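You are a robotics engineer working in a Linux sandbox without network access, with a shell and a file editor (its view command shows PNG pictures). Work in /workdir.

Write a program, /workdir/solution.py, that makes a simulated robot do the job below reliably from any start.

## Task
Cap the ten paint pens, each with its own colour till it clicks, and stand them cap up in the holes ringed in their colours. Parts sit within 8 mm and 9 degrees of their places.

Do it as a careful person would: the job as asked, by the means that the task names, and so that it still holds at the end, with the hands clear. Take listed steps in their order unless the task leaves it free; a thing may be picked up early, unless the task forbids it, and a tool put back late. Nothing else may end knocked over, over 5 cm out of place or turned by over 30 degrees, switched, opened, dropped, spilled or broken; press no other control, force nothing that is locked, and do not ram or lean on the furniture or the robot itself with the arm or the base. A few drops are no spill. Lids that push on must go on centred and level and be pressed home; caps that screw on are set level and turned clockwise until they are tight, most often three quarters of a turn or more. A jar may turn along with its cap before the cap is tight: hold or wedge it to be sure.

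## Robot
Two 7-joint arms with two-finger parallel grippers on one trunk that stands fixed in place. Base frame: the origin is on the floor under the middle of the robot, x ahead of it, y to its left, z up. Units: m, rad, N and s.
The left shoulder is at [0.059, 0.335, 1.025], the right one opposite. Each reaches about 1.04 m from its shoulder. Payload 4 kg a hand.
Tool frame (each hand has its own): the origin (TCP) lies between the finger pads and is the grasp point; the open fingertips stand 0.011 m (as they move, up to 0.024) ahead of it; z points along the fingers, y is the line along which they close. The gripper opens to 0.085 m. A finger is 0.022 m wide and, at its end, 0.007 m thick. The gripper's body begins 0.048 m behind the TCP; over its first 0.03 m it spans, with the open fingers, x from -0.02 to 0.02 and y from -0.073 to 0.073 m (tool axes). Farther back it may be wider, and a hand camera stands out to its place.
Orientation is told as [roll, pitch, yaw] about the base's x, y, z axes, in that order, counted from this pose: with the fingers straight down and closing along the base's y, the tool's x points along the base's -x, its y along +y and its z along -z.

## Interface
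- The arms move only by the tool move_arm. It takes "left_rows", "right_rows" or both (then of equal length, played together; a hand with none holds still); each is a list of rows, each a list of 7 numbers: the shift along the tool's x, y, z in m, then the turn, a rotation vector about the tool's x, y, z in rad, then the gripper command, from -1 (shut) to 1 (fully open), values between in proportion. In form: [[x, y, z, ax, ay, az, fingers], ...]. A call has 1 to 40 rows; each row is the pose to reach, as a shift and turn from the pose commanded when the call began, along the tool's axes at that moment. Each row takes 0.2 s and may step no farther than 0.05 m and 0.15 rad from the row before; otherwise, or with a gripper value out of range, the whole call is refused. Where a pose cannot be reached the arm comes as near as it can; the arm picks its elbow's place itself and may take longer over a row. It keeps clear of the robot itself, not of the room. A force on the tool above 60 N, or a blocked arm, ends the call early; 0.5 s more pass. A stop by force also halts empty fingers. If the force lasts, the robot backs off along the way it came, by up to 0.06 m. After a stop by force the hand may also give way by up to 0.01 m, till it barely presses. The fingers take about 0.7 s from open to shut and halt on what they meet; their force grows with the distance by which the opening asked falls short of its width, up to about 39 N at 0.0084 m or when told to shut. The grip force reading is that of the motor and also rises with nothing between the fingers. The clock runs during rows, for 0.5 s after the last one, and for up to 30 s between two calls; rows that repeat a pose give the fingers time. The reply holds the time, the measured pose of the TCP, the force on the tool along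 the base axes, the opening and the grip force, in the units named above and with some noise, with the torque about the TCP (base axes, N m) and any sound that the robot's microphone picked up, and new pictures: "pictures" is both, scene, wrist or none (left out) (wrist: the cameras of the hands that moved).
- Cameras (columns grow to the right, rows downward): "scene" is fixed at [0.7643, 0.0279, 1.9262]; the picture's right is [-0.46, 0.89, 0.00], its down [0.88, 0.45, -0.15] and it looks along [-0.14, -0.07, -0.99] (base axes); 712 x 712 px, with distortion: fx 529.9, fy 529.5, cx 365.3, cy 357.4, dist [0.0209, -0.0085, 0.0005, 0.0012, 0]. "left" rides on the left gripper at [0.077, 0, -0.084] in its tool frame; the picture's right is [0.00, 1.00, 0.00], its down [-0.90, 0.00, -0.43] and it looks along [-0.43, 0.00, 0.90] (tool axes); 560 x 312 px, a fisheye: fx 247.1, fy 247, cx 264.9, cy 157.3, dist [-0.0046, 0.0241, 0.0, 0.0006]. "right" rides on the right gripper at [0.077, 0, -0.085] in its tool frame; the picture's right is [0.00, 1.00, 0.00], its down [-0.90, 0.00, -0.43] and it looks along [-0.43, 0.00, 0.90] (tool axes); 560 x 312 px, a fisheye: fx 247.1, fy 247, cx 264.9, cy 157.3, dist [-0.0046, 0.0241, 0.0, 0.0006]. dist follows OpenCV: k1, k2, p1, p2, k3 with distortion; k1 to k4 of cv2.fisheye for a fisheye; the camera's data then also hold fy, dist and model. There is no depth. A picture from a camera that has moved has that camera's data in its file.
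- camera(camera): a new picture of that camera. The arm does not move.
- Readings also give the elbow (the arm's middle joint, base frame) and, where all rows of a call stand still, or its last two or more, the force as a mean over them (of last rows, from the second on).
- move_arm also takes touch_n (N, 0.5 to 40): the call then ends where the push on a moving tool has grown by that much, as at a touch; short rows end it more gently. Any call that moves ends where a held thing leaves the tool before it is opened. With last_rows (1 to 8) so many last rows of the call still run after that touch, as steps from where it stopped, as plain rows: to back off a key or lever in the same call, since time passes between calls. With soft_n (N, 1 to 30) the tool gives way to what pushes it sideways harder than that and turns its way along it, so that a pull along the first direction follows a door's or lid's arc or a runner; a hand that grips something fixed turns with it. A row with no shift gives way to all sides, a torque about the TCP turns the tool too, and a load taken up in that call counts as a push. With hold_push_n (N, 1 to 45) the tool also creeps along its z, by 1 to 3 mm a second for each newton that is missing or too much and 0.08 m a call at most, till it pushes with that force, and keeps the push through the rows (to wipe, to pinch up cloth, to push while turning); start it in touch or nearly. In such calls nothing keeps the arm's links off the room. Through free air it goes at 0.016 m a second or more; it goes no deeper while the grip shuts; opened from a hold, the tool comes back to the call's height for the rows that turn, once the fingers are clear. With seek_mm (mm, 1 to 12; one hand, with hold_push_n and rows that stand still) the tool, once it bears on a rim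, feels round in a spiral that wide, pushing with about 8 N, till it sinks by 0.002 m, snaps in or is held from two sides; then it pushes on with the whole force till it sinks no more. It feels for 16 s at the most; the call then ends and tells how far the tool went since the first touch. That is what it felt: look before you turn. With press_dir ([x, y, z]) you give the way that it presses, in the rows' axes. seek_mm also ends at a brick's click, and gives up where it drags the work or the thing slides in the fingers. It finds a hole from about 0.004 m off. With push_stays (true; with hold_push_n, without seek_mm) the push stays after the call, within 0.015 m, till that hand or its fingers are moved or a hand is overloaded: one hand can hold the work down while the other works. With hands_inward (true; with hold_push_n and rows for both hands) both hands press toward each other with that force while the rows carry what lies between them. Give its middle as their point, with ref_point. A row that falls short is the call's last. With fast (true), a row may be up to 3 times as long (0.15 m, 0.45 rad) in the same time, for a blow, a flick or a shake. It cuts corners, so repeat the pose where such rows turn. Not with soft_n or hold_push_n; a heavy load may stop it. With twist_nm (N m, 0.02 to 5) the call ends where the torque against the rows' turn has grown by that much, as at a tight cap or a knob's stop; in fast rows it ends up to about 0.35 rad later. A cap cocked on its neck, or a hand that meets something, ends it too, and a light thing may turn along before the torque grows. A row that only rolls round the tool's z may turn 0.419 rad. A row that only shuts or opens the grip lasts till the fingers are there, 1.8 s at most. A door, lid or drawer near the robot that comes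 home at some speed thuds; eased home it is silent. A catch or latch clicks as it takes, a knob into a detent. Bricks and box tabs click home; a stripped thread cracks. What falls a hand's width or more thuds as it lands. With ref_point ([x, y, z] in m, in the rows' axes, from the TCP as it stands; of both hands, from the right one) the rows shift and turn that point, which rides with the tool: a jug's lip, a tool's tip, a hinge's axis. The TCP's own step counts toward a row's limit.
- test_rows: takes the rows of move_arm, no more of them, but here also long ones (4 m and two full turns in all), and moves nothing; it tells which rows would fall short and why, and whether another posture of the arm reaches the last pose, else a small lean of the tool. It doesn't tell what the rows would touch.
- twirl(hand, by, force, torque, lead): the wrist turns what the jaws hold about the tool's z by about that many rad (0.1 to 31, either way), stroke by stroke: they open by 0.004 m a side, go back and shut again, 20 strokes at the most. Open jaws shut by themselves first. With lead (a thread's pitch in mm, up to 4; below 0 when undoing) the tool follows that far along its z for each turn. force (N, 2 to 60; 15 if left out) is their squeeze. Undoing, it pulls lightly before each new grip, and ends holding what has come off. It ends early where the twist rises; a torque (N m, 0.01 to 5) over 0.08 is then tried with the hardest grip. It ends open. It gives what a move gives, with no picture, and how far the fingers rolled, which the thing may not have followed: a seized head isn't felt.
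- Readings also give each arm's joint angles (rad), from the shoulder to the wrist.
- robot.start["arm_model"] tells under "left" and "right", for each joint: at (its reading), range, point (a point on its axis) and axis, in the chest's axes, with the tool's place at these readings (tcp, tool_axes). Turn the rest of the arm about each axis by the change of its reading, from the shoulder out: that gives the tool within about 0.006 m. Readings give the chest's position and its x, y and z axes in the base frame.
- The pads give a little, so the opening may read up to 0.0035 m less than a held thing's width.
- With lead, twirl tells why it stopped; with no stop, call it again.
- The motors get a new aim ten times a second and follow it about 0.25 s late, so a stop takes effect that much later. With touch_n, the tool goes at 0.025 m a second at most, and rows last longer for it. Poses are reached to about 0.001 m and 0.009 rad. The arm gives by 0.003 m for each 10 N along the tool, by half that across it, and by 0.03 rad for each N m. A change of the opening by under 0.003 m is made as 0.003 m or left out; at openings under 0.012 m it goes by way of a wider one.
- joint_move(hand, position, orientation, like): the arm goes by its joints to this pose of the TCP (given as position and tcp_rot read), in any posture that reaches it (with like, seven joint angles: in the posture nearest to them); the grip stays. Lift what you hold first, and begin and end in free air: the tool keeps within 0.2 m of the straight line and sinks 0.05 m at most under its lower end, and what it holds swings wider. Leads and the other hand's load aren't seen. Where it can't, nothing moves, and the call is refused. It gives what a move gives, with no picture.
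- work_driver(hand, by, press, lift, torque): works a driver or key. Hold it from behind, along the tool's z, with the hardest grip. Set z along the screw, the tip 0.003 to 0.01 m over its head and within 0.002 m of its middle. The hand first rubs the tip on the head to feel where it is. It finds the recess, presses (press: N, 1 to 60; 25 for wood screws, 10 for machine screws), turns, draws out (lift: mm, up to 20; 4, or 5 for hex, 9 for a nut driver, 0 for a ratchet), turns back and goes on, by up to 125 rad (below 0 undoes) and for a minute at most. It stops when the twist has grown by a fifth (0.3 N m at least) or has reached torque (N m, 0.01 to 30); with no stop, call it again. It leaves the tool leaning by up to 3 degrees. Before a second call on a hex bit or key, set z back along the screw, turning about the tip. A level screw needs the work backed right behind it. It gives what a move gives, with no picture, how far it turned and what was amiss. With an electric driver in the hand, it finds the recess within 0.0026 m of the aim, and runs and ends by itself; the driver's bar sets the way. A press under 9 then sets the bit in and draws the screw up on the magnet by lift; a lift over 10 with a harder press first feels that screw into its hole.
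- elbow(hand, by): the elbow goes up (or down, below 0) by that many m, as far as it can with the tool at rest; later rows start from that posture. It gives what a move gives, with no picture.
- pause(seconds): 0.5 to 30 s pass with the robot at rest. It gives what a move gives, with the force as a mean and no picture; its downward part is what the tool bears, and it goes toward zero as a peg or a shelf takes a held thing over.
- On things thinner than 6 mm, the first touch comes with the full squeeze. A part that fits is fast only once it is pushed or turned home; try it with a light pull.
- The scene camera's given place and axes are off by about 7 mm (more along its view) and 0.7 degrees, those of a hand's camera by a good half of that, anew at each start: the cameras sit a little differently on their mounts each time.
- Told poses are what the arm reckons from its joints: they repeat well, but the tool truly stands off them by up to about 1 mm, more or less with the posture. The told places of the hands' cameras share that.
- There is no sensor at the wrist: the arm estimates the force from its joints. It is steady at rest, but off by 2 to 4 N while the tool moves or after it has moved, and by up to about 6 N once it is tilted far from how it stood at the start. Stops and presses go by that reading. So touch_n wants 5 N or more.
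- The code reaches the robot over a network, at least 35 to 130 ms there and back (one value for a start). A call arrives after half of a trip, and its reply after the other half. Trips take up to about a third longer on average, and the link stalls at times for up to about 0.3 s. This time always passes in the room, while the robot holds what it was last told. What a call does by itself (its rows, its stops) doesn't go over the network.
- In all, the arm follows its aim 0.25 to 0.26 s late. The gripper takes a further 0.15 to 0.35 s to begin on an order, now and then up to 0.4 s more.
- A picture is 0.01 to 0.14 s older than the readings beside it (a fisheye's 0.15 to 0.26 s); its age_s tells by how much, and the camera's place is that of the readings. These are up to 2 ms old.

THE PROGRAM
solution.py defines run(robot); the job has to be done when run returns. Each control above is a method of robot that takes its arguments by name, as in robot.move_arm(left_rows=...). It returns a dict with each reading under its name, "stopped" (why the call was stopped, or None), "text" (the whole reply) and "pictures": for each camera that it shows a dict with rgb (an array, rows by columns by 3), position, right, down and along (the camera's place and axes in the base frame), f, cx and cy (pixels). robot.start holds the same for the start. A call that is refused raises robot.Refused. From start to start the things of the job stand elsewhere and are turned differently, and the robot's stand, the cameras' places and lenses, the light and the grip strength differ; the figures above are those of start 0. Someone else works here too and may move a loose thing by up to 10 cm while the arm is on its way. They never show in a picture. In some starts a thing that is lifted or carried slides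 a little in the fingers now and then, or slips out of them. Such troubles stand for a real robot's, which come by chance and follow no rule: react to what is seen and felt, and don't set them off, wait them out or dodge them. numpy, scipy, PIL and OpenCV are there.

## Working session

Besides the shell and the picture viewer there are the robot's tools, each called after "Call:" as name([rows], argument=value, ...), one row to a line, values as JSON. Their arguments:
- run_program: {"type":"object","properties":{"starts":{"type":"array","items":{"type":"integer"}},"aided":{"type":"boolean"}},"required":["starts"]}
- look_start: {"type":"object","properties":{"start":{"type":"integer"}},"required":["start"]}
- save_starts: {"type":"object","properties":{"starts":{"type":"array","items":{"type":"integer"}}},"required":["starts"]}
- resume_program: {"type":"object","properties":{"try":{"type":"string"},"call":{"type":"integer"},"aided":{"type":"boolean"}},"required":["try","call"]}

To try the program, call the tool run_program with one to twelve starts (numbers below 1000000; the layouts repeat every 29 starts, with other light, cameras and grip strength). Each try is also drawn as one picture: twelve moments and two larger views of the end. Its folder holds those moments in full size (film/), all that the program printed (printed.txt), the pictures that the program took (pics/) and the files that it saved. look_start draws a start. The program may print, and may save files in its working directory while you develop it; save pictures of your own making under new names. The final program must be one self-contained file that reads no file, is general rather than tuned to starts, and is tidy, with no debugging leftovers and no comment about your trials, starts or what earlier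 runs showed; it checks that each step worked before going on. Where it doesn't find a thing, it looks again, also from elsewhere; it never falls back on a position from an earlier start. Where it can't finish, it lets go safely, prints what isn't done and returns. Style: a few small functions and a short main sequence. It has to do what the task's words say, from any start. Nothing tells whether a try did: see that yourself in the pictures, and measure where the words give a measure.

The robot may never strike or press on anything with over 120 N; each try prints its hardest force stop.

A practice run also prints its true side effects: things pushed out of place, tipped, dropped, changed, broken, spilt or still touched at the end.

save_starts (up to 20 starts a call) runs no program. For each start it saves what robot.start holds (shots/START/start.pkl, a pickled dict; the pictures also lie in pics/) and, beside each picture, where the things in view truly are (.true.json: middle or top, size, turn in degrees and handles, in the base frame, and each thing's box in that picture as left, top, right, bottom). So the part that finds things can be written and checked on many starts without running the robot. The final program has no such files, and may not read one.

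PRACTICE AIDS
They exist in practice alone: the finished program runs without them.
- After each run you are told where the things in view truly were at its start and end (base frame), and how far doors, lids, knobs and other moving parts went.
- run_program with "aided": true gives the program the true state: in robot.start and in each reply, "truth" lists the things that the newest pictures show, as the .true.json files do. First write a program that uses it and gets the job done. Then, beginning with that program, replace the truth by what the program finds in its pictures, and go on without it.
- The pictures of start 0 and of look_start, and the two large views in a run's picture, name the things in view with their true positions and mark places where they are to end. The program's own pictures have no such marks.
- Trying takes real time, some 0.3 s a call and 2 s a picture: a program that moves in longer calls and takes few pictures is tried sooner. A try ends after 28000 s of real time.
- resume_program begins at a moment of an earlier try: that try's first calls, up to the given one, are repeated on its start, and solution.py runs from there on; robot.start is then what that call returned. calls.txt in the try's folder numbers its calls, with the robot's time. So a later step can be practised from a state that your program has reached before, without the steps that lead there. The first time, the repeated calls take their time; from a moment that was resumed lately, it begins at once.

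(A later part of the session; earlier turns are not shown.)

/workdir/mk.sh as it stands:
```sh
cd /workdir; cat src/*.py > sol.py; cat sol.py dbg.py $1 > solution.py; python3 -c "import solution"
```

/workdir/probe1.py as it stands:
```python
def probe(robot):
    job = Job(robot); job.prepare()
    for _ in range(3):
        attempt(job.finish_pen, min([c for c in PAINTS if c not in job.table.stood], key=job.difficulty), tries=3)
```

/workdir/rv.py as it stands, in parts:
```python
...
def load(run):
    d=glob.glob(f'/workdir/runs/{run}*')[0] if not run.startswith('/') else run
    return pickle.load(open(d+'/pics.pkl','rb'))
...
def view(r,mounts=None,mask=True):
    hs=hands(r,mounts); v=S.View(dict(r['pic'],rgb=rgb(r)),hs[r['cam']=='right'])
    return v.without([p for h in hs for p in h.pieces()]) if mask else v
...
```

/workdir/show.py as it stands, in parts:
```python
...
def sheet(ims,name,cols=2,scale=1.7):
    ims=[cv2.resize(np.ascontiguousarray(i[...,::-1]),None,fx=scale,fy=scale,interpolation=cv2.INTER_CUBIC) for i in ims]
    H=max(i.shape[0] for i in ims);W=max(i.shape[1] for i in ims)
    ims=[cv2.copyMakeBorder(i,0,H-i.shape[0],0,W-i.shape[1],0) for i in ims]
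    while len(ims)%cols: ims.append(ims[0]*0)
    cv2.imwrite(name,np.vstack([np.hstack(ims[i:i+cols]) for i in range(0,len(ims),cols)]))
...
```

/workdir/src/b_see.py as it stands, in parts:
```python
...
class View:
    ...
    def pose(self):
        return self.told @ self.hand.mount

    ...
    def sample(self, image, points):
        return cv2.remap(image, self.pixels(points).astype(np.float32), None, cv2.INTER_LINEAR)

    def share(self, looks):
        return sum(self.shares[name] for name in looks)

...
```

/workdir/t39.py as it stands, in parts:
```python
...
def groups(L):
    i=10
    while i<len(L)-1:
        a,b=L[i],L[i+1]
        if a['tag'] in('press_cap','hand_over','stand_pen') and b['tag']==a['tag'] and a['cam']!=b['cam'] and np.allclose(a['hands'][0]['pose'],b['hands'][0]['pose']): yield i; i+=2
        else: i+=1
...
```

```bash
cd /workdir && cat mock.py; cat util.py | head -60; ls
```

```text
"""Offline stand-in for the robot: only for catching coding errors."""
import sys,os,importlib.util,numpy as np,cv2,util,pickle
from numpy.linalg import inv,norm
sys.path.insert(0,'/workdir'); import solution as S
from solution import place,shift,turn,apply,Thing,Rotation
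class Mock:
    class Refused(Exception): pass
    def __init__(s,n,events=None):
        s.start=st=util.load(n); T=util.truth(n); s.t=0; s.calls=0; s.events=events or {}; s.r=np.random.default_rng(n)
        s.h={h:S.Hand(h,st) for h in('left','right')}; s.cam={}
        for k,h in s.h.items():
            p=st['pictures'][k]; c=place(p['position']); c[:3,:3]=np.c_[p['right'],p['down'],p['along']]; s.cam[k]=inv(h.pose)@c
        s.tab=tb=S.Table(); t=T['pen stand']; tb.stand.pose=place([*t['centre'][:2],.802])@turn('z',t['yaw'])
        for tr,c,sg in zip(tb.trays,('red','blue'),(1,-1)):
            t=T[c+' paint pen']; tr.pose=place([*t['centre'][:2],.76])@turn('z',t['yaw']+90)@shift(.002,.04*sg)
        for k,c in enumerate(S.PAINTS):
            t=T[c+' paint pen']; tb.pens[c].pose=place(t['centre'])@turn('z',t['yaw']+90)
            t=T.get(c+' pen cap')
            if t: tb.caps[c].pose=place(t['centre'])@turn('z',t['yaw']-90)@turn('y',t['tilt']-90)
            else:
                sg=1 if c in('blue','pink','black') else -1
                tb.caps[c].pose=tb.trays[sg<0].pose@shift((k-7)*.05,sg*.21,.008)@turn('z',s.r.uniform(0,360))
    def rods(s): return [*s.tab.pens.values(),*s.tab.caps.values()]
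    def move_arm(s,touch_n=None,**k):
        out={'stopped':None}; s.calls+=1
        for n,h in s.h.items():
            if n+'_rows' not in k: continue
            R=np.array(k[n+'_rows']); assert 1<=len(R)<=40; ps=np.concatenate([np.eye(4)[None],place(R[:,:3],R[:,3:6])]); d=S.steps(inv(ps[:-1])@ps[1:])
            assert norm(d[:,:3],axis=1).max()<=.05 and norm(d[:,3:],axis=1).max()<=.15 and abs(R[:,6]).max()<=1,d
            o=h.pose; want=(R[-1,6]+1)*.0425
            if want>.016: 
                if h.load and not s.h['left' if n=='right' else 'right'].load is h.load: s.rest(h.load)
                h.load=None
            for p in ps[1:]:
                h.pose=o@p; r=h.posture(h.pose); h.last_joint+=(r[2]-h.last_joint+np.pi)%(2*np.pi)-np.pi
                if abs(h.last_joint)>3.3 or r[0]>.735: S.say('MOCK range',n,r,h.last_joint)
                if h.load: h.load.pose=h.pose@h.hold
                oth=s.h['left' if n=='right' else 'right']
                if h.load and h.load.kind=='cap' and oth.load and oth.load.kind=='pen':
                    e=inv(oth.load.pose)@h.load.pose
                    if norm(e[1:3,3])<.008 and 0<e[0,3]<.084:
                        if e[0,0]<0 or norm(e[1:3,3])>.003: out['stopped']='touch'; break
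                        if e[0,3]<.052: out['heard']='snap'; pen=oth.load; pen.kind='capped pen'; del s.tab.caps[pen.colour]; h.load=pen; h.hold=inv(h.pose)@pen.pose; break
            if want<.01 and not h.load:
                for t in s.rods():
                    b=apply(inv(h.pose),t.balls()[:,:3])
                    if ((abs(b[:,0])<.012)&(abs(b[:,1])<h.width/2)&(b[:,2]<.028)&(b[:,2]>-.014)).any(): h.load=t; h.hold=S.centred(inv(h.pose)@t.pose); t.pose=h.pose@h.hold; break
            h.width=(.0168 if h.load.kind=='cap' else .0148) if h.load else want
        s.t+=.5+.2*len(R)
        if s.calls in s.events: s.events[s.calls](s)
        for n,h in s.h.items():
            out.update({n+'_position':h.pose[:3,3],n+'_tcp_rot':Rotation.from_matrix((h.pose@turn('y',180))[:3,:3]).as_euler('xyz'),n+'_grip_width':h.width,n+'_joint angles':[0]*6+[h.last_joint],n+'_contact_force':[0,0,0]})
        return {**out,'time':s.t}
    def rest(s,t):
        if t.kind=='capped pen' and norm((s.tab.seat(t.colour)-t.pose)[:2,3])<.004: t.pose=s.tab.seat(t.colour); S.say('MOCK stood',t.colour); return
        p=t.pose[:3,3].copy(); S.say('MOCK rest',t.colour,t.kind,p*1e3); p[2]=s.tab.floor(p)+.008; t.pose=place(p)@turn('z',np.degrees(np.arctan2(t.pose[1,0],t.pose[0,0])))
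    def camera(s,camera):
        h=s.h[camera]; c=h.pose@s.cam[camera]; p=dict(s.start['pictures'][camera],position=c[:3,3],right=c[:3,0],down=c[:3,1],along=c[:3,2])
        v=S.View.__new__(S.View); v.picture=p; v.told=c; v.hand=h
        im=np.zeros((312*2,560*2,3),np.uint8); im[:]=S.GROUNDS['cloth']; L={**S.PAINTS,**S.GROUNDS}; tb=s.tab
        D=[(9,L['wood'],t.pieces()[0]) for t in tb.trays]+[(8,L['wood'],tb.stand.pieces()[0])]+[(7,L[l[0]],apply(tb.stand.pose,q)) for l,q in tb.stand.parts()]
        for t in s.rods():
            for (l,_),q in zip(t.parts(),t.pieces()): D.append((norm(q.mean(0)-c[:3,3]),L[l[0]],q))
            if t.kind=='cap' and (inv(t.pose)@c[:,3])[0]<-.02: D.append((D[-1][0]-1e-6,np.multiply(L[t.colour],.3),apply(t.pose,S.rod((-.02,.0066)))))
        for g in s.h.values(): D+=[(norm(q.mean(0)-c[:3,3]),(35,33,30),q.mean(0)+(q-q.mean(0))*.9) for q in g.pieces()]
        for _,col,q in sorted(D,key=lambda d:-d[0]):
            if apply(inv(c),q)[:,2].min()>.005:
                e=S.outline(q,c[:3,3],.001)[0]; cv2.fillPoly(im,[np.round((v.pixels(e)*2+.5)*8).astype(np.int32)],tuple(map(float,col)),cv2.LINE_8,3)
        p['rgb']=((cv2.resize(im,(560,312),interpolation=cv2.INTER_AREA)+s.r.normal(0,2,(312,560,3)))/h.gain).clip(0,255).astype(np.uint8)
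        tr=[dict(name=t.colour+(' pen cap' if t.kind=='cap' else ' paint pen'),centre=t.pose[:3,3].copy(),yaw=0,tilt=0) for t in s.rods()]
        return {'pictures':{camera:p},'truth':tr}
if __name__=='__main__': S.run(Mock(int(sys.argv[1])))
import pickle, json, cv2, numpy as np
def load(s): return pickle.load(open(f'shots/{s}/start.pkl','rb'))
def truth(s):
    T={}
    for c in ['scene','left','right']:
        for t in json.load(open(f'shots/{s}/pics/000_{c}.true.json'))['things']:
            T[t['name']]=t
    return T
def project(p,P):
    d=np.asarray(P,float)-np.asarray(p['position'])
    x,y,z=d@np.asarray(p['right']),d@np.asarray(p['down']),d@np.asarray(p['along'])
    k=p['dist']
    if p['model']=='fisheye':
        r=np.hypot(x,y)+1e-12; t=np.arctan2(r,z); t2=t*t
        td=t*(1+t2*(k[0]+t2*(k[1]+t2*(k[2]+t2*k[3]))))
        u,v=x/r*td,y/r*td
    else:
        a,b=x/z,y/z; r2=a*a+b*b; s=1+r2*(k[0]+r2*(k[1]+r2*k[4]))
        u=a*s+2*k[2]*a*b+k[3]*(r2+2*a*a); v=b*s+k[2]*(r2+2*b*b)+2*k[3]*a*b
    return np.stack([p['cx']+p['f']*u,p['cy']+p['fy']*v],-1)
def ortho(p,z,x0,x1,y0,y1,res):
    # rows: x decreasing; cols: y decreasing
    xs=np.arange(x1,x0,-res); ys=np.arange(y1,y0,-res)
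    X,Y=np.meshgrid(xs,ys,indexing='ij')
    uv=project(p,np.stack([X,Y,np.full_like(X,z)],-1)).astype(np.float32)
    return cv2.remap(p['rgb'],uv[...,0],uv[...,1],cv2.INTER_CUBIC)
base.py
c1.py
c2.py
c3.py
cols.pkl
cols2.pkl
dbg.py
edit.py
exp.py
exp2.py
kin.py
lg.sh
log.txt
mk.sh
mock.py
model.py
pics
pics.pkl
probe1.py
runs
rv.py
shots
show.py
sol.py
solution.py
src
start0
t1.py
t2.py
t25.py
t3.py
t30.py
t31.py
t32.py
t33.py
t34.py
t35.py
t36.py
t37.py
t38.py
t39.py
t4.py
tk.py
tv1.py
tv2.py
tv3.py
tv4.py
util.py
v
vis0.py
```

View /workdir/start0/pics/000_scene.png

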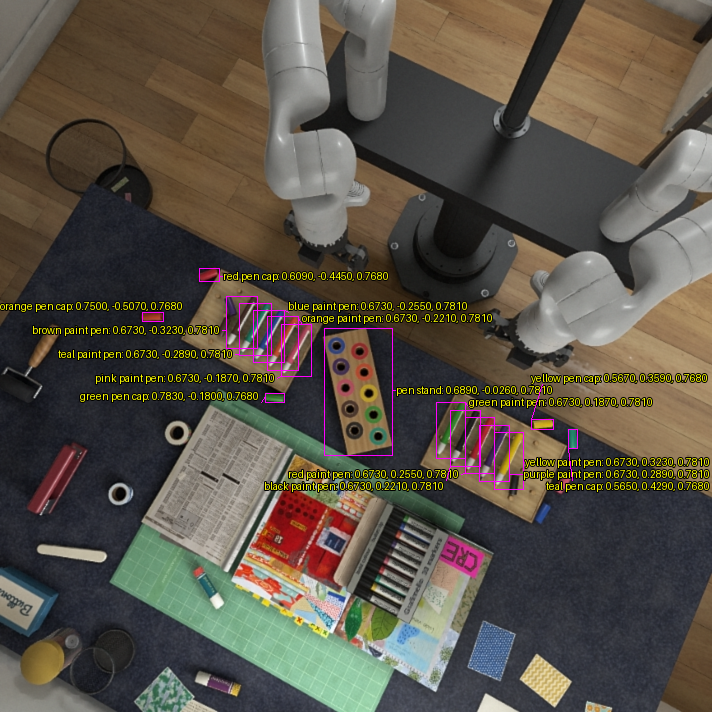

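```bash
cd /workdir && cat show.py; sed -i "s/a\['tag'\] in('press_cap','hand_over','stand_pen')/a['tag'] in('meet','stand_pen')/" t39.py && sh mk.sh probe1.py && python3 t39.py 010_start0 010_start13 010_start25 010_start11
```

```text
import sys,pickle,cv2,numpy as np
def sheet(ims,name,cols=2,scale=1.7):
    ims=[cv2.resize(np.ascontiguousarray(i[...,::-1]),None,fx=scale,fy=scale,interpolation=cv2.INTER_CUBIC) for i in ims]
    H=max(i.shape[0] for i in ims);W=max(i.shape[1] for i in ims)
    ims=[cv2.copyMakeBorder(i,0,H-i.shape[0],0,W-i.shape[1],0) for i in ims]
    while len(ims)%cols: ims.append(ims[0]*0)
    cv2.imwrite(name,np.vstack([np.hstack(ims[i:i+cols]) for i in range(0,len(ims),cols)]))
if __name__=='__main__':
    L=pickle.load(open(sys.argv[1]+'/log.pkl','rb'))
    sheet([L[int(i)][2]['pictures'][L[int(i)][1]]['rgb'] for i in sys.argv[3:]],sys.argv[2])
t0 19 meet pink pen [-0.6 -0.5  0.1] | [-0.4  0.4 -0. ] 0.51 [-0.2  0.7 -0.4] 0.51 [-0.6  0.3  0.2] 0.52 [-0.6 -0.4  0.8] 0.52
t0 21 meet pink capped [-1.7  5.3 -2.8] | [-0.2  0.3  0.3] 0.71 [-0.3  7.1 -6.7] 0.66 [-7.   5.2 -3.8] 0.69 [-0.7 -2.3  4. ] 0.73
t0 23 stand pink capped [ 1.  -0.2  0.3] | [ 1.4 -1.3  0.1] 0.48 [ 1.2 -1.6  1.3] 0.47 [ 1.  -1.3  0.5] 0.47 [-11.   -9.9  14.1] 0.08
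t0 25 stand pink capped [ 0.2 -3.4 -0.9] | [ 1.3 -1.7  0.5] 0.46 [ 0.3 -0.1  0.1] 0.44 [0.2 1.1 1.1] 0.46 [ 1.4 -1.7  2.1] 0.51
t0 31 meet orange pen [-2.1  2.4  0. ] | [-1.9  1.2  0.2] 0.53 [-1.8  1.2  0.1] 0.52 [-1.9  1.2  0.2] 0.50 [-1.  -0.7  0.7] 0.47
t0 31 meet orange cap [ 0.4 -0.6 89.8] | [-0.3  0.2 90. ] 0.94 [-0.1  0.  90.1] 0.94 [ 0.4 -0.4 91.7] 0.85 [ 0.   0.4 84.9] 0.90
t0 33 meet orange pen [-2.6  1.2 -0.7] | [-3.   3.8 -3.3] 0.59 [-3.2  3.6 -3.2] 0.54 [-3.3  3.8 -3.3] 0.64 [ 1.9 -0.7  2.1] 0.59
t0 33 meet orange cap [ 0.3  0.1 -0. ] | [ 0.7  0.7 -1.2] 0.90 [ 0.7  0.9 -1.5] 0.93 [ 1.2  0.5 -0.6] 0.93 [1.  0.5 0.8] 0.92
t0 35 meet orange capped [-1.8  1.  -4.3] | [-1.6 -0.5 -3.4] 0.75 [-1.5 -0.6 -3.4] 0.76 [-2.3 -0.8 -4.7] 0.75 [ 2.8 -1.5  3.9] 0.76
t0 37 stand orange capped [-1.7  1.7 -0.6] | [ 0.5 -0.1 -0.7] 0.55 [ 0.5  0.3 -0.7] 0.56 [-0.7  2.7 -0.4] 0.56 [ 0.6 -1.  -0.5] 0.59
t0 39 stand orange capped [ 1.3 -0.4 -0.8] | [-0.6  0.  -0.1] 0.45 [-0.7  0.  -0.1] 0.48 [-1.   0.5  0. ] 0.44 [-0.1 -3.2  1.8] 0.56
t0 45 meet purple pen [-1.8  0.9 -0.2] | [-1.2  1.4  0.2] 0.51 [-0.6  0.  -2.3] 0.51 [-7.6  1.6 -2. ] 0.36 [-1.4  4.3  5.9] 0.50
t0 47 meet purple capped [ 0.4 -1.2 -0.8] | [0.4 2.4 0.1] 0.62 [ 0.8  2.3 -0.1] 0.64 [-5.6  4.   0.7] 0.53 [0.2 0.5 3.7] 0.61
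t0 49 stand purple capped [-0.6  0.5  0.4] | [-0.2 -2.6  0.6] 0.67 [-0.3 -2.3  0.6] 0.68 [-0.6 -1.2  0.5] 0.67 [-3.9 -3.1 15.1] 0.20
t0 51 stand purple capped [ 0.7  0.5 -0.7] | [-0.8  0.4 -0.2] 0.64 [-0.7  0.1 -0.3] 0.64 [-1.1  0.8 -0.3] 0.62 [-5.  -3.8 11.4] 0.27
13 14 meet green pen [-0.6 -0.   0.1] | [-0.2 -0.3 -1.5] 0.49 [ 0.7 -1.1 -2.1] 0.48 [-0.6  0.6 -1.1] 0.48 [-0.6  0.8 -0.7] 0.46
13 14 meet green cap [ 2.7  0.8 -0.2] | [ 1.9  0.5 -2. ] 0.78 [ 1.6  0.6 -1.1] 0.80 [ 1.1  0.3 -0.3] 0.77 [ 2.2  0.6 -3.1] 0.75
13 16 meet green capped [ 0.3 -0.2 -0.9] | [ 1.  -0.4 -0.3] 0.76 [ 0.9 -0.8 -0.5] 0.76 [-3.9  1.1 -1.8] 0.70 [1.1 0.  0.1] 0.78
13 18 stand green capped [0.9 1.  0.6] | [1.6 1.  0.1] 0.53 [1.  1.9 0.1] 0.51 [0.8 2.1 0.2] 0.51 [1.8 1.4 0.5] 0.54
13 20 stand green capped [ 1.  -0.5  0.3] | [ 1.4 -1.1  0.8] 0.36 [0.9 7.5 7.7] 0.37 [0.4 0.9 0.6] 0.35 [-0.9  1.6  3.5] 0.44
13 26 meet teal cap [ 0.9 -0.5 -0. ] | [ 0.9 -0.1 -0.5] 0.93 [ 0.9 -0.  -0.4] 0.88 [ 0.9 -0.3 -1.3] 0.87 [ 1.  -0.4 -0.8] 0.95
13 26 meet teal pen [ 0.3 -0.2  0.2] | [ 0.3 -0.1 -0.5] 0.53 [ 0.3  0.1 -0.7] 0.52 [ 0.2  0.4 -0.7] 0.54 [-0.1 -3.2  5. ] 0.39
13 28 meet teal capped [ 0.1  2.9 -0.7] | [0.7 1.5 1. ] 0.76 [0.6 1.3 0.8] 0.76 [-5.9  4.  -0.8] 0.70 [0.7 2.4 1.9] 0.77
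13 30 stand teal capped [ 0.3  0.2 -0.6] | [ 0.6  0.1 -0. ] 0.63 [ 0.6  0.4 -0.2] 0.63 [-0.   1.2 -0.3] 0.63 [-13.4 -11.   11.7] 0.07
13 32 stand teal capped [ 1.1  0.2 -1. ] | [ 0.7  1.5 -0.4] 0.61 [ 0.1  2.7 -0.2] 0.59 [-0.4  2.7 -0.4] 0.61 [1.1 0.2 0.6] 0.53
13 38 meet pink pen [ 0.7 -0.2 -0. ] | [ 0.7  0.4 -1. ] 0.55 [ 0.9  0.  -0.9] 0.50 [-5.   1.5 -2.6] 0.45 [ 0.9 -0.9 -0. ] 0.54
13 40 meet pink capped [-0.1  0.  -0.2] | [-0.2  2.6  0.5] 0.71 [0.1 2.3 0.4] 0.73 [-0.1  2.1 -0.1] 0.69 [-0.2  3.1  1.1] 0.72
13 42 stand pink capped [-0.5 -0.1  0.2] | [ 0.5 -1.2  0.7] 0.62 [ 0.6 -0.6  0.3] 0.63 [ 0.4 -1.4  0.5] 0.60 [ 0.9 -2.8  1.5] 0.57
13 44 stand pink capped [ 1.  -2.  -0.8] | [ 0.9  0.  -0.1] 0.28 [ 1.2  0.2 -0.1] 0.29 [-4.3  0.2  6.7] 0.42 [-4.  -2.   8.7] 0.34
25 14 meet pink pen [-1.  -2.4  0.9] | [-0.1 -0.4 -0.4] 0.70 [ 0.1 -0.4 -0.4] 0.72 [-0.7 -0.4 -0.4] 0.67 [-0.4 -2.3  1.9] 0.54
25 16 meet pink capped [ 0.3  0.2 -1.1] | [-0.8  0.5 -1.4] 0.63 [ 6.7 -2.   0.8] 0.61 [-1.   1.3 -1. ] 0.63 [5.  0.3 2.2] 0.65
25 18 stand pink capped [-0.1  1.1 -0.9] | [-0.8  0.9 -0.4] 0.46 [-1.   0.9 -0.2] 0.46 [-3.5  3.8 -0.7] 0.47 [ -8.9 -10.6   8.8] 0.15
25 20 stand pink capped [-1.6  0.7 -0.9] | [-0.  -0.7 -0.5] 0.42 [2.1 0.4 1.1] 0.48 [-1.5  0.6 -0.2] 0.55 [-4.7 -7.4 15.8] 0.07
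25 24 meet orange pen [-1.4 -1.3  0.4] | [-0.7  1.3 -0.3] 0.44 [-0.5  0.5  0.1] 0.44 [-0.5  1.4 -0.2] 0.44 [1.4 5.5 3. ] 0.37
25 34 meet orange pen [-1.5 -3.1  1.1] | [-1.4 -1.1 -0.1] 0.60 [-0.1 -1.1  0. ] 0.59 [-8.4 -0.9 -0.1] 0.43 [-1.5 -1.4  0.1] 0.61
25 34 meet orange cap [-1.1  8.8 -6.9] | [-0.1  0.2 -1.1] 0.86 [-0.1  0.2 -1.1] 0.81 [-9.5  1.1 -4. ] 0.53 [-0.2 -0.2 -6.4] 0.83
25 36 meet orange capped [ 0.2 -1.4 25.1] | [-2.9 -5.2 23.9] 0.19 [ 1.1  0.3 16.4] 0.23 [-12.2 -12.   22.4] 0.33 [-1.7 -6.9 34.2] 0.22
25 38 meet orange capped [-2.9 -4.7 27.9] | [-4.6 -7.8 23.9] 0.15 [-0.2 -7.2 21. ] 0.15 [-19.7  -7.6  26.8] 0.21 [ -3.8 -11.7  35.6] 0.18
25 41 meet orange capped [ -3.9 -10.7  15.7] | [ -5.3 -11.1  14.4] 0.10 [  1.6 -10.1  13.4] 0.10 [-13.3 -12.3  15. ] 0.07 [ -0.3 -12.7  21.6] 0.13
25 41 meet blue pen [-0.9 -1.2  0.1] | [-0.8  1.5 -0.9] 0.67 [-0.9  1.  -0.5] 0.65 [-0.9  1.3 -0.8] 0.67 [-1.5 -1.   2.2] 0.57
25 43 meet orange capped [ -6.  -14.8   7.8] | [ -4.2 -13.5  11.5] 0.17 [-4.6 -6.4  7.2] 0.14 [-17.  -12.3  11.9] 0.16 [ -3.8 -16.6  16. ] 0.24
25 43 meet blue pen [-1.2  1.2 -0.9] | [-0.6  1.1 -0.7] 0.63 [-0.6  0.8 -0.4] 0.62 [-0.6  0.9 -0.5] 0.64 [-0.7  1.  -0.2] 0.65
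25 45 meet orange capped [ -4.4 -13.4  10.1] | [ -3.7 -13.9  11.3] 0.22 [1.1 0.3 1. ] 0.66 [-14.9 -13.5  12.5] 0.19 [ -3.2 -15.9  17.7] 0.27
25 45 meet blue pen [-1.8  2.  -1. ] | [-1.5  1.5 -0.8] 0.67 [-1.4  1.5 -0.9] 0.66 [-1.5  1.5 -0.7] 0.68 [-1.1  0.8 -0.1] 0.68
11 14 meet green pen [-0.9 -0.7 -0.2] | [-0.7  0.4 -0.2] 0.51 [ 0.5  0.3 -0.3] 0.48 [-1.   0.2 -0.3] 0.52 [-0.4  0.3 -0.1] 0.54
11 14 meet green cap [-1.2 -0.5 60.1] | [-0.6  0.5 60.8] 0.89 [-0.6  0.5 60.5] 0.89 [-0.1 -0.2 61.7] 0.84 [-0.5  0.2 60.1] 0.91
11 16 meet green pen [-0.6 -0.   0.1] | [ 0.3  1.3 -0.9] 0.53 [ 0.5  1.2 -0.8] 0.52 [ 0.1  2.6 -1.7] 0.53 [-0.3  2.1  4. ] 0.51
11 16 meet green cap [-0.5  0.2 -0.8] | [-0.1  0.9 -0.7] 0.90 [-0.1  1.1 -0.4] 0.87 [-0.1  0.4 -2.5] 0.83 [0.2 1.3 0.8] 0.86
11 18 meet green capped [-1.9  3.8 -1.1] | [ 0.   1.3 -1.2] 0.62 [ 0.1  1.6 -0.9] 0.60 [-7.3  3.3 -2.9] 0.57 [ 2.6 18.1 12. ] 0.71
11 20 stand green capped [ 0.  -0.3 -0.9] | [-0.1  1.  -0.7] 0.62 [-0.4  1.4 -0.7] 0.61 [-0.9  2.1 -0.9] 0.61 [ 0.8 -2.4  1.9] 0.61
11 22 stand green capped [ 0.4  0.9 -0.8] | [-0.8 -0.2  1.1] 0.59 [-1.5  3.  -0.3] 0.49 [-2.1  1.3  0.9] 0.59 [-1.9  1.8  2. ] 0.58
```

```bash
cd /workdir && python3 rv.py 010_start0 19 20 21 22 33 34 35 36
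```

```text
(no output)
```

View /workdir/v/a.png

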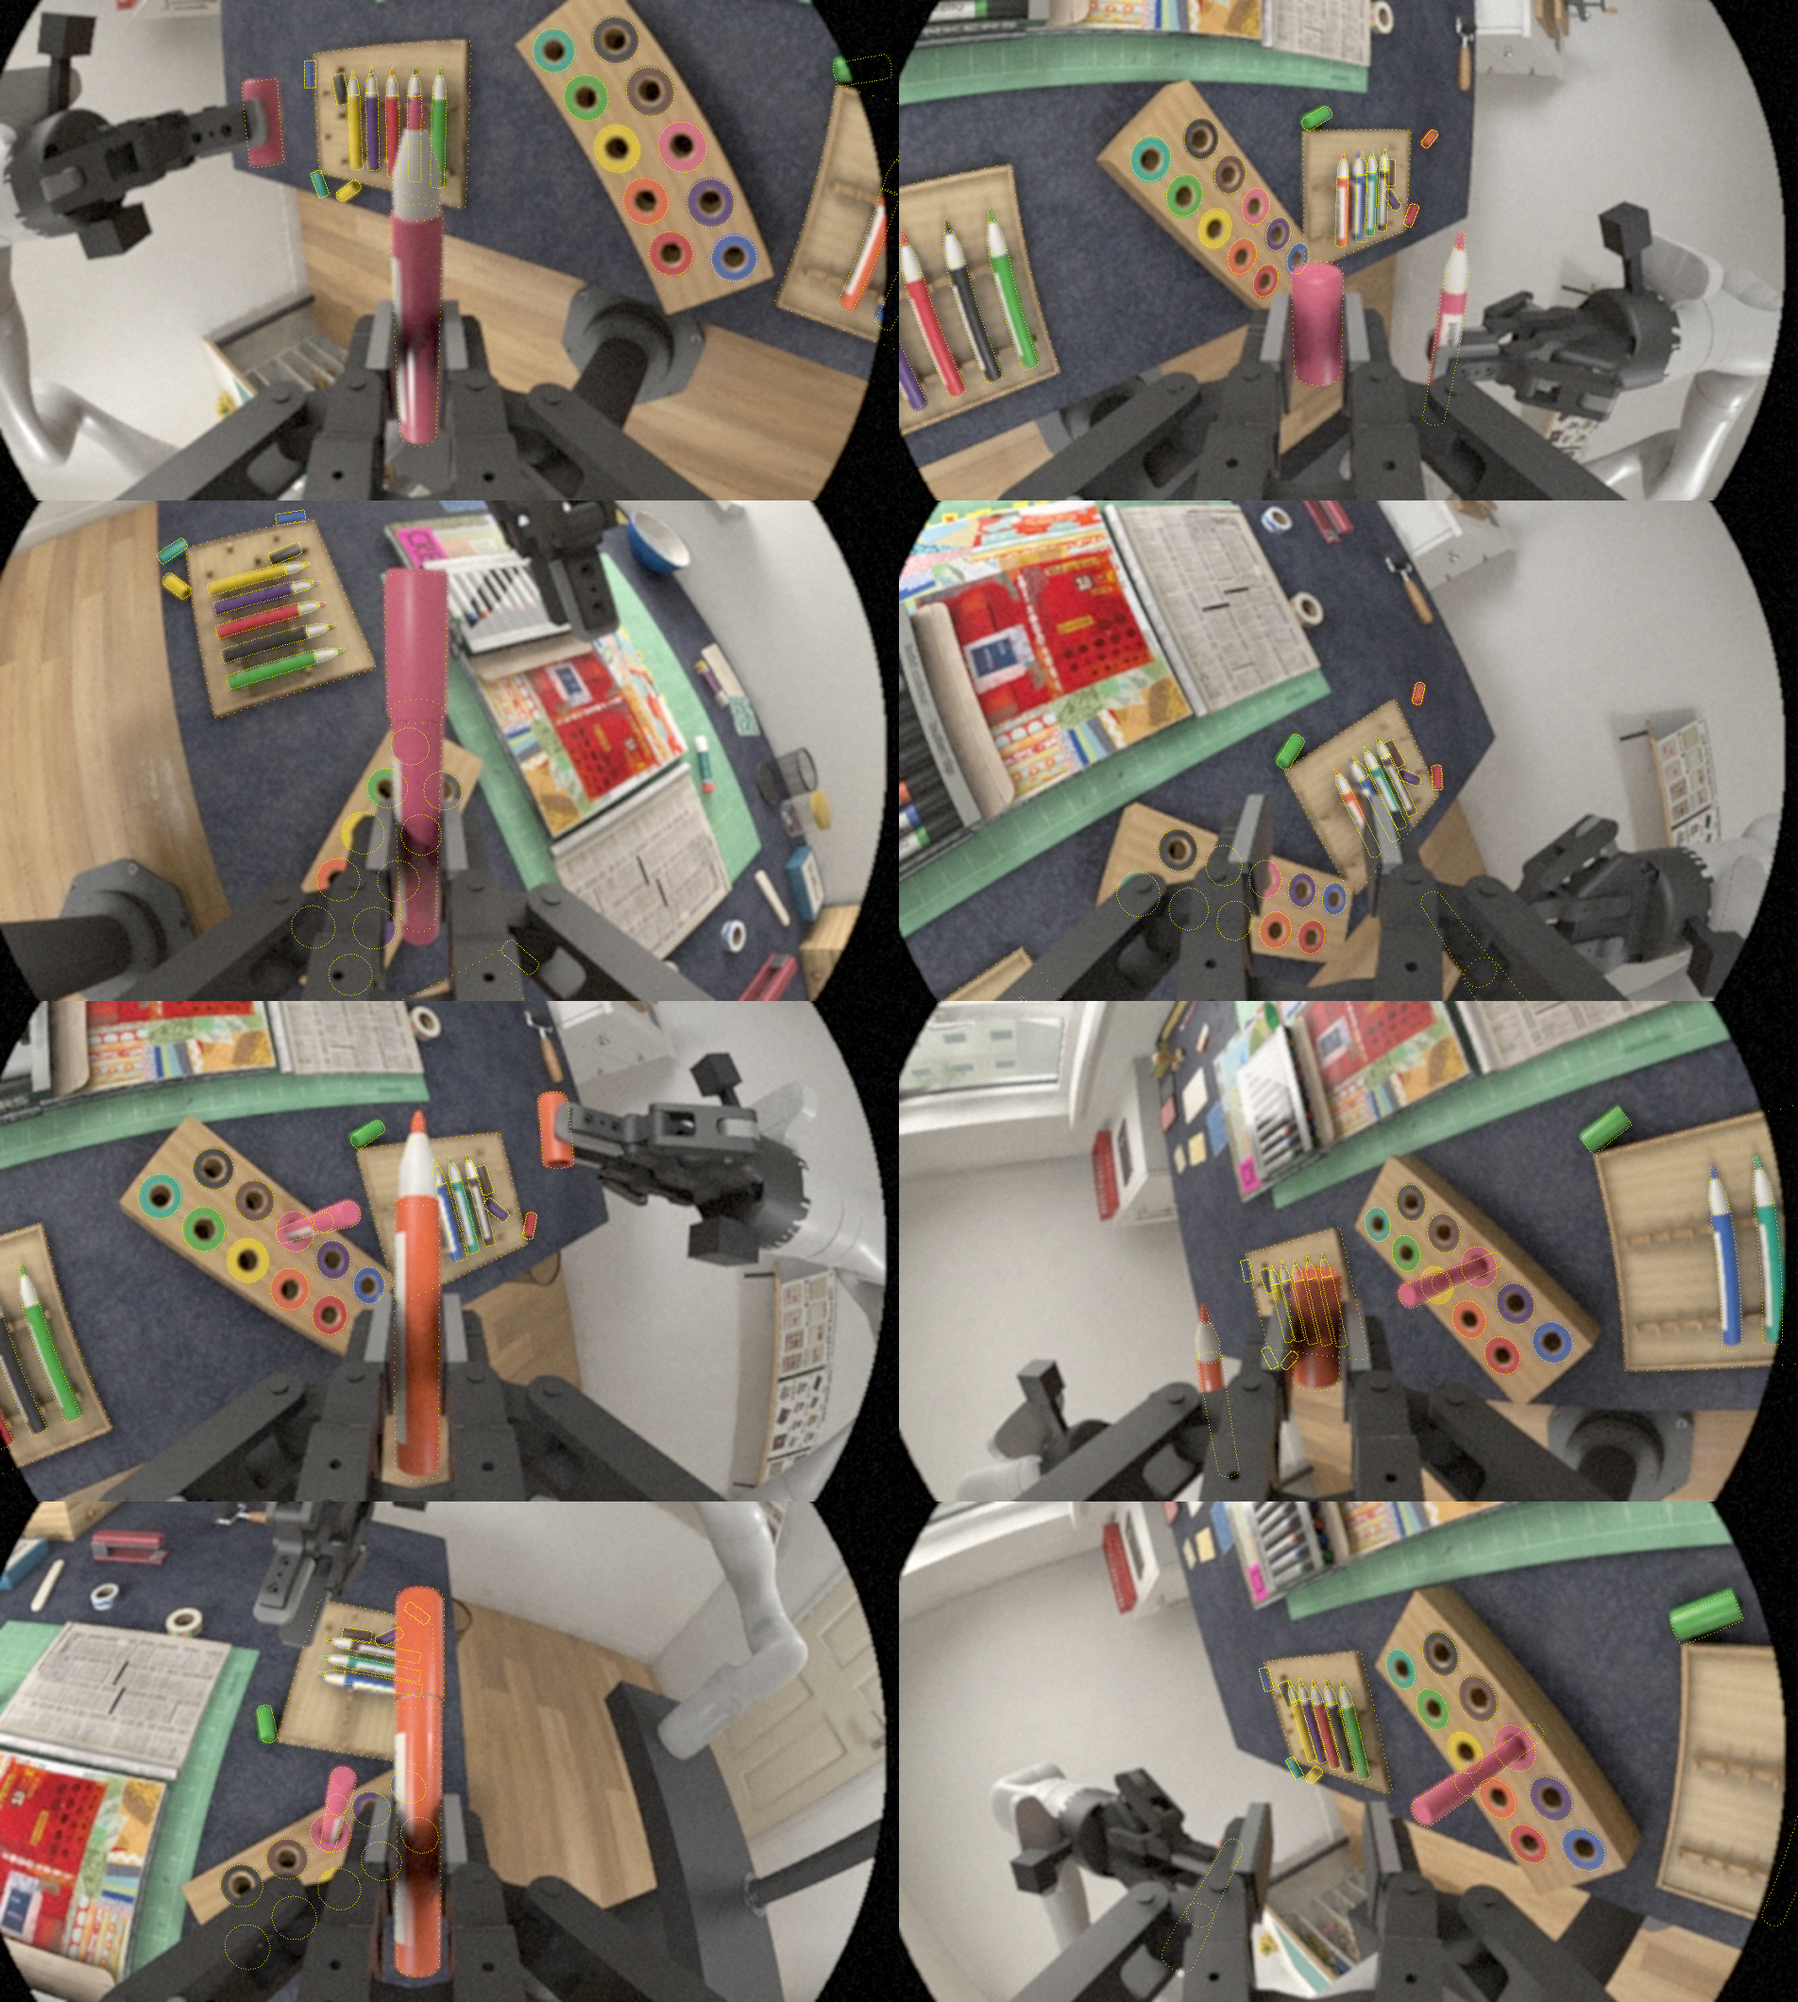

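```bash
cd /workdir && cat > t40.py <<'E'
from rv import *
import glob
ims=[]
for d in sorted(glob.glob('runs/008*')+glob.glob('runs/010*')):
    L=pickle.load(open(d+'/pics.pkl','rb'))
    ms=[h['mount'] for h in L[-1]['hands']]
    vs=[view(r,ms) for r in L[:4]]
    xs=np.arange(.4,1.0,.003); ys=np.arange(-.75,.75,.003)
    grid=np.stack(np.meshgrid(xs,ys,[.76],indexing='ij'),-1)[:,:,0]
    w=[v.sample(v.open,grid)/np.linalg.norm(grid-v.pose[:3,3],axis=-1)**4 for v in vs]
    c=sum(a*v.sample(v.share(('cloth',)),grid) for a,v in zip(w,vs))/(sum(w)+1)
    rgbm=sum(a[...,None]*v.sample(v.rgb,grid) for a,v in zip(w,vs))/(sum(w)+1)[...,None]
    prof=c[:,abs(ys)<.55].mean(1); k=10; g=prof[k:]-prof[:-k]; 
    e=xs[np.argmax(np.convolve(prof,np.r_[np.ones(8),-np.ones(8)],'same')[8:-60])+8]
    T={t['name']:t for r in L[:4] for t in r['truth']}
    px=np.mean([t['centre'][0] for n,t in T.items() if 'paint' in n]); cx=[t['centre'][0] for n,t in T.items() if 'cap' in n]; cy=[t['centre'][1] for n,t in T.items() if 'cap' in n]
    print(d,'edge %.3f pens %.3f d %.3f caps %.3f %.3f y %.2f'%(e,px,px-e,min(cx)-e,max(cx)-e,np.abs(cy).max()),(prof[::8]*100).astype(int))
    im=(255*(rgbm/255).clip(0,1)**.7).astype(np.uint8); im[np.argmin(abs(xs-e)),::4]=(255,0,0); ims.append(im[::-1,::-1])
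sheet(ims[:12],'v/a.png',3,1.2)
E
python3 t40.py
```

```text
Traceback (most recent call last):
  File "/workdir/t40.py", line 5, in <module>
    L=pickle.load(open(d+'/pics.pkl','rb'))
                  ~~~~^^^^^^^^^^^^^^^^^^^^
FileNotFoundError: [Errno 2] No such file or directory: 'runs/008_start11/pics.pkl'
```

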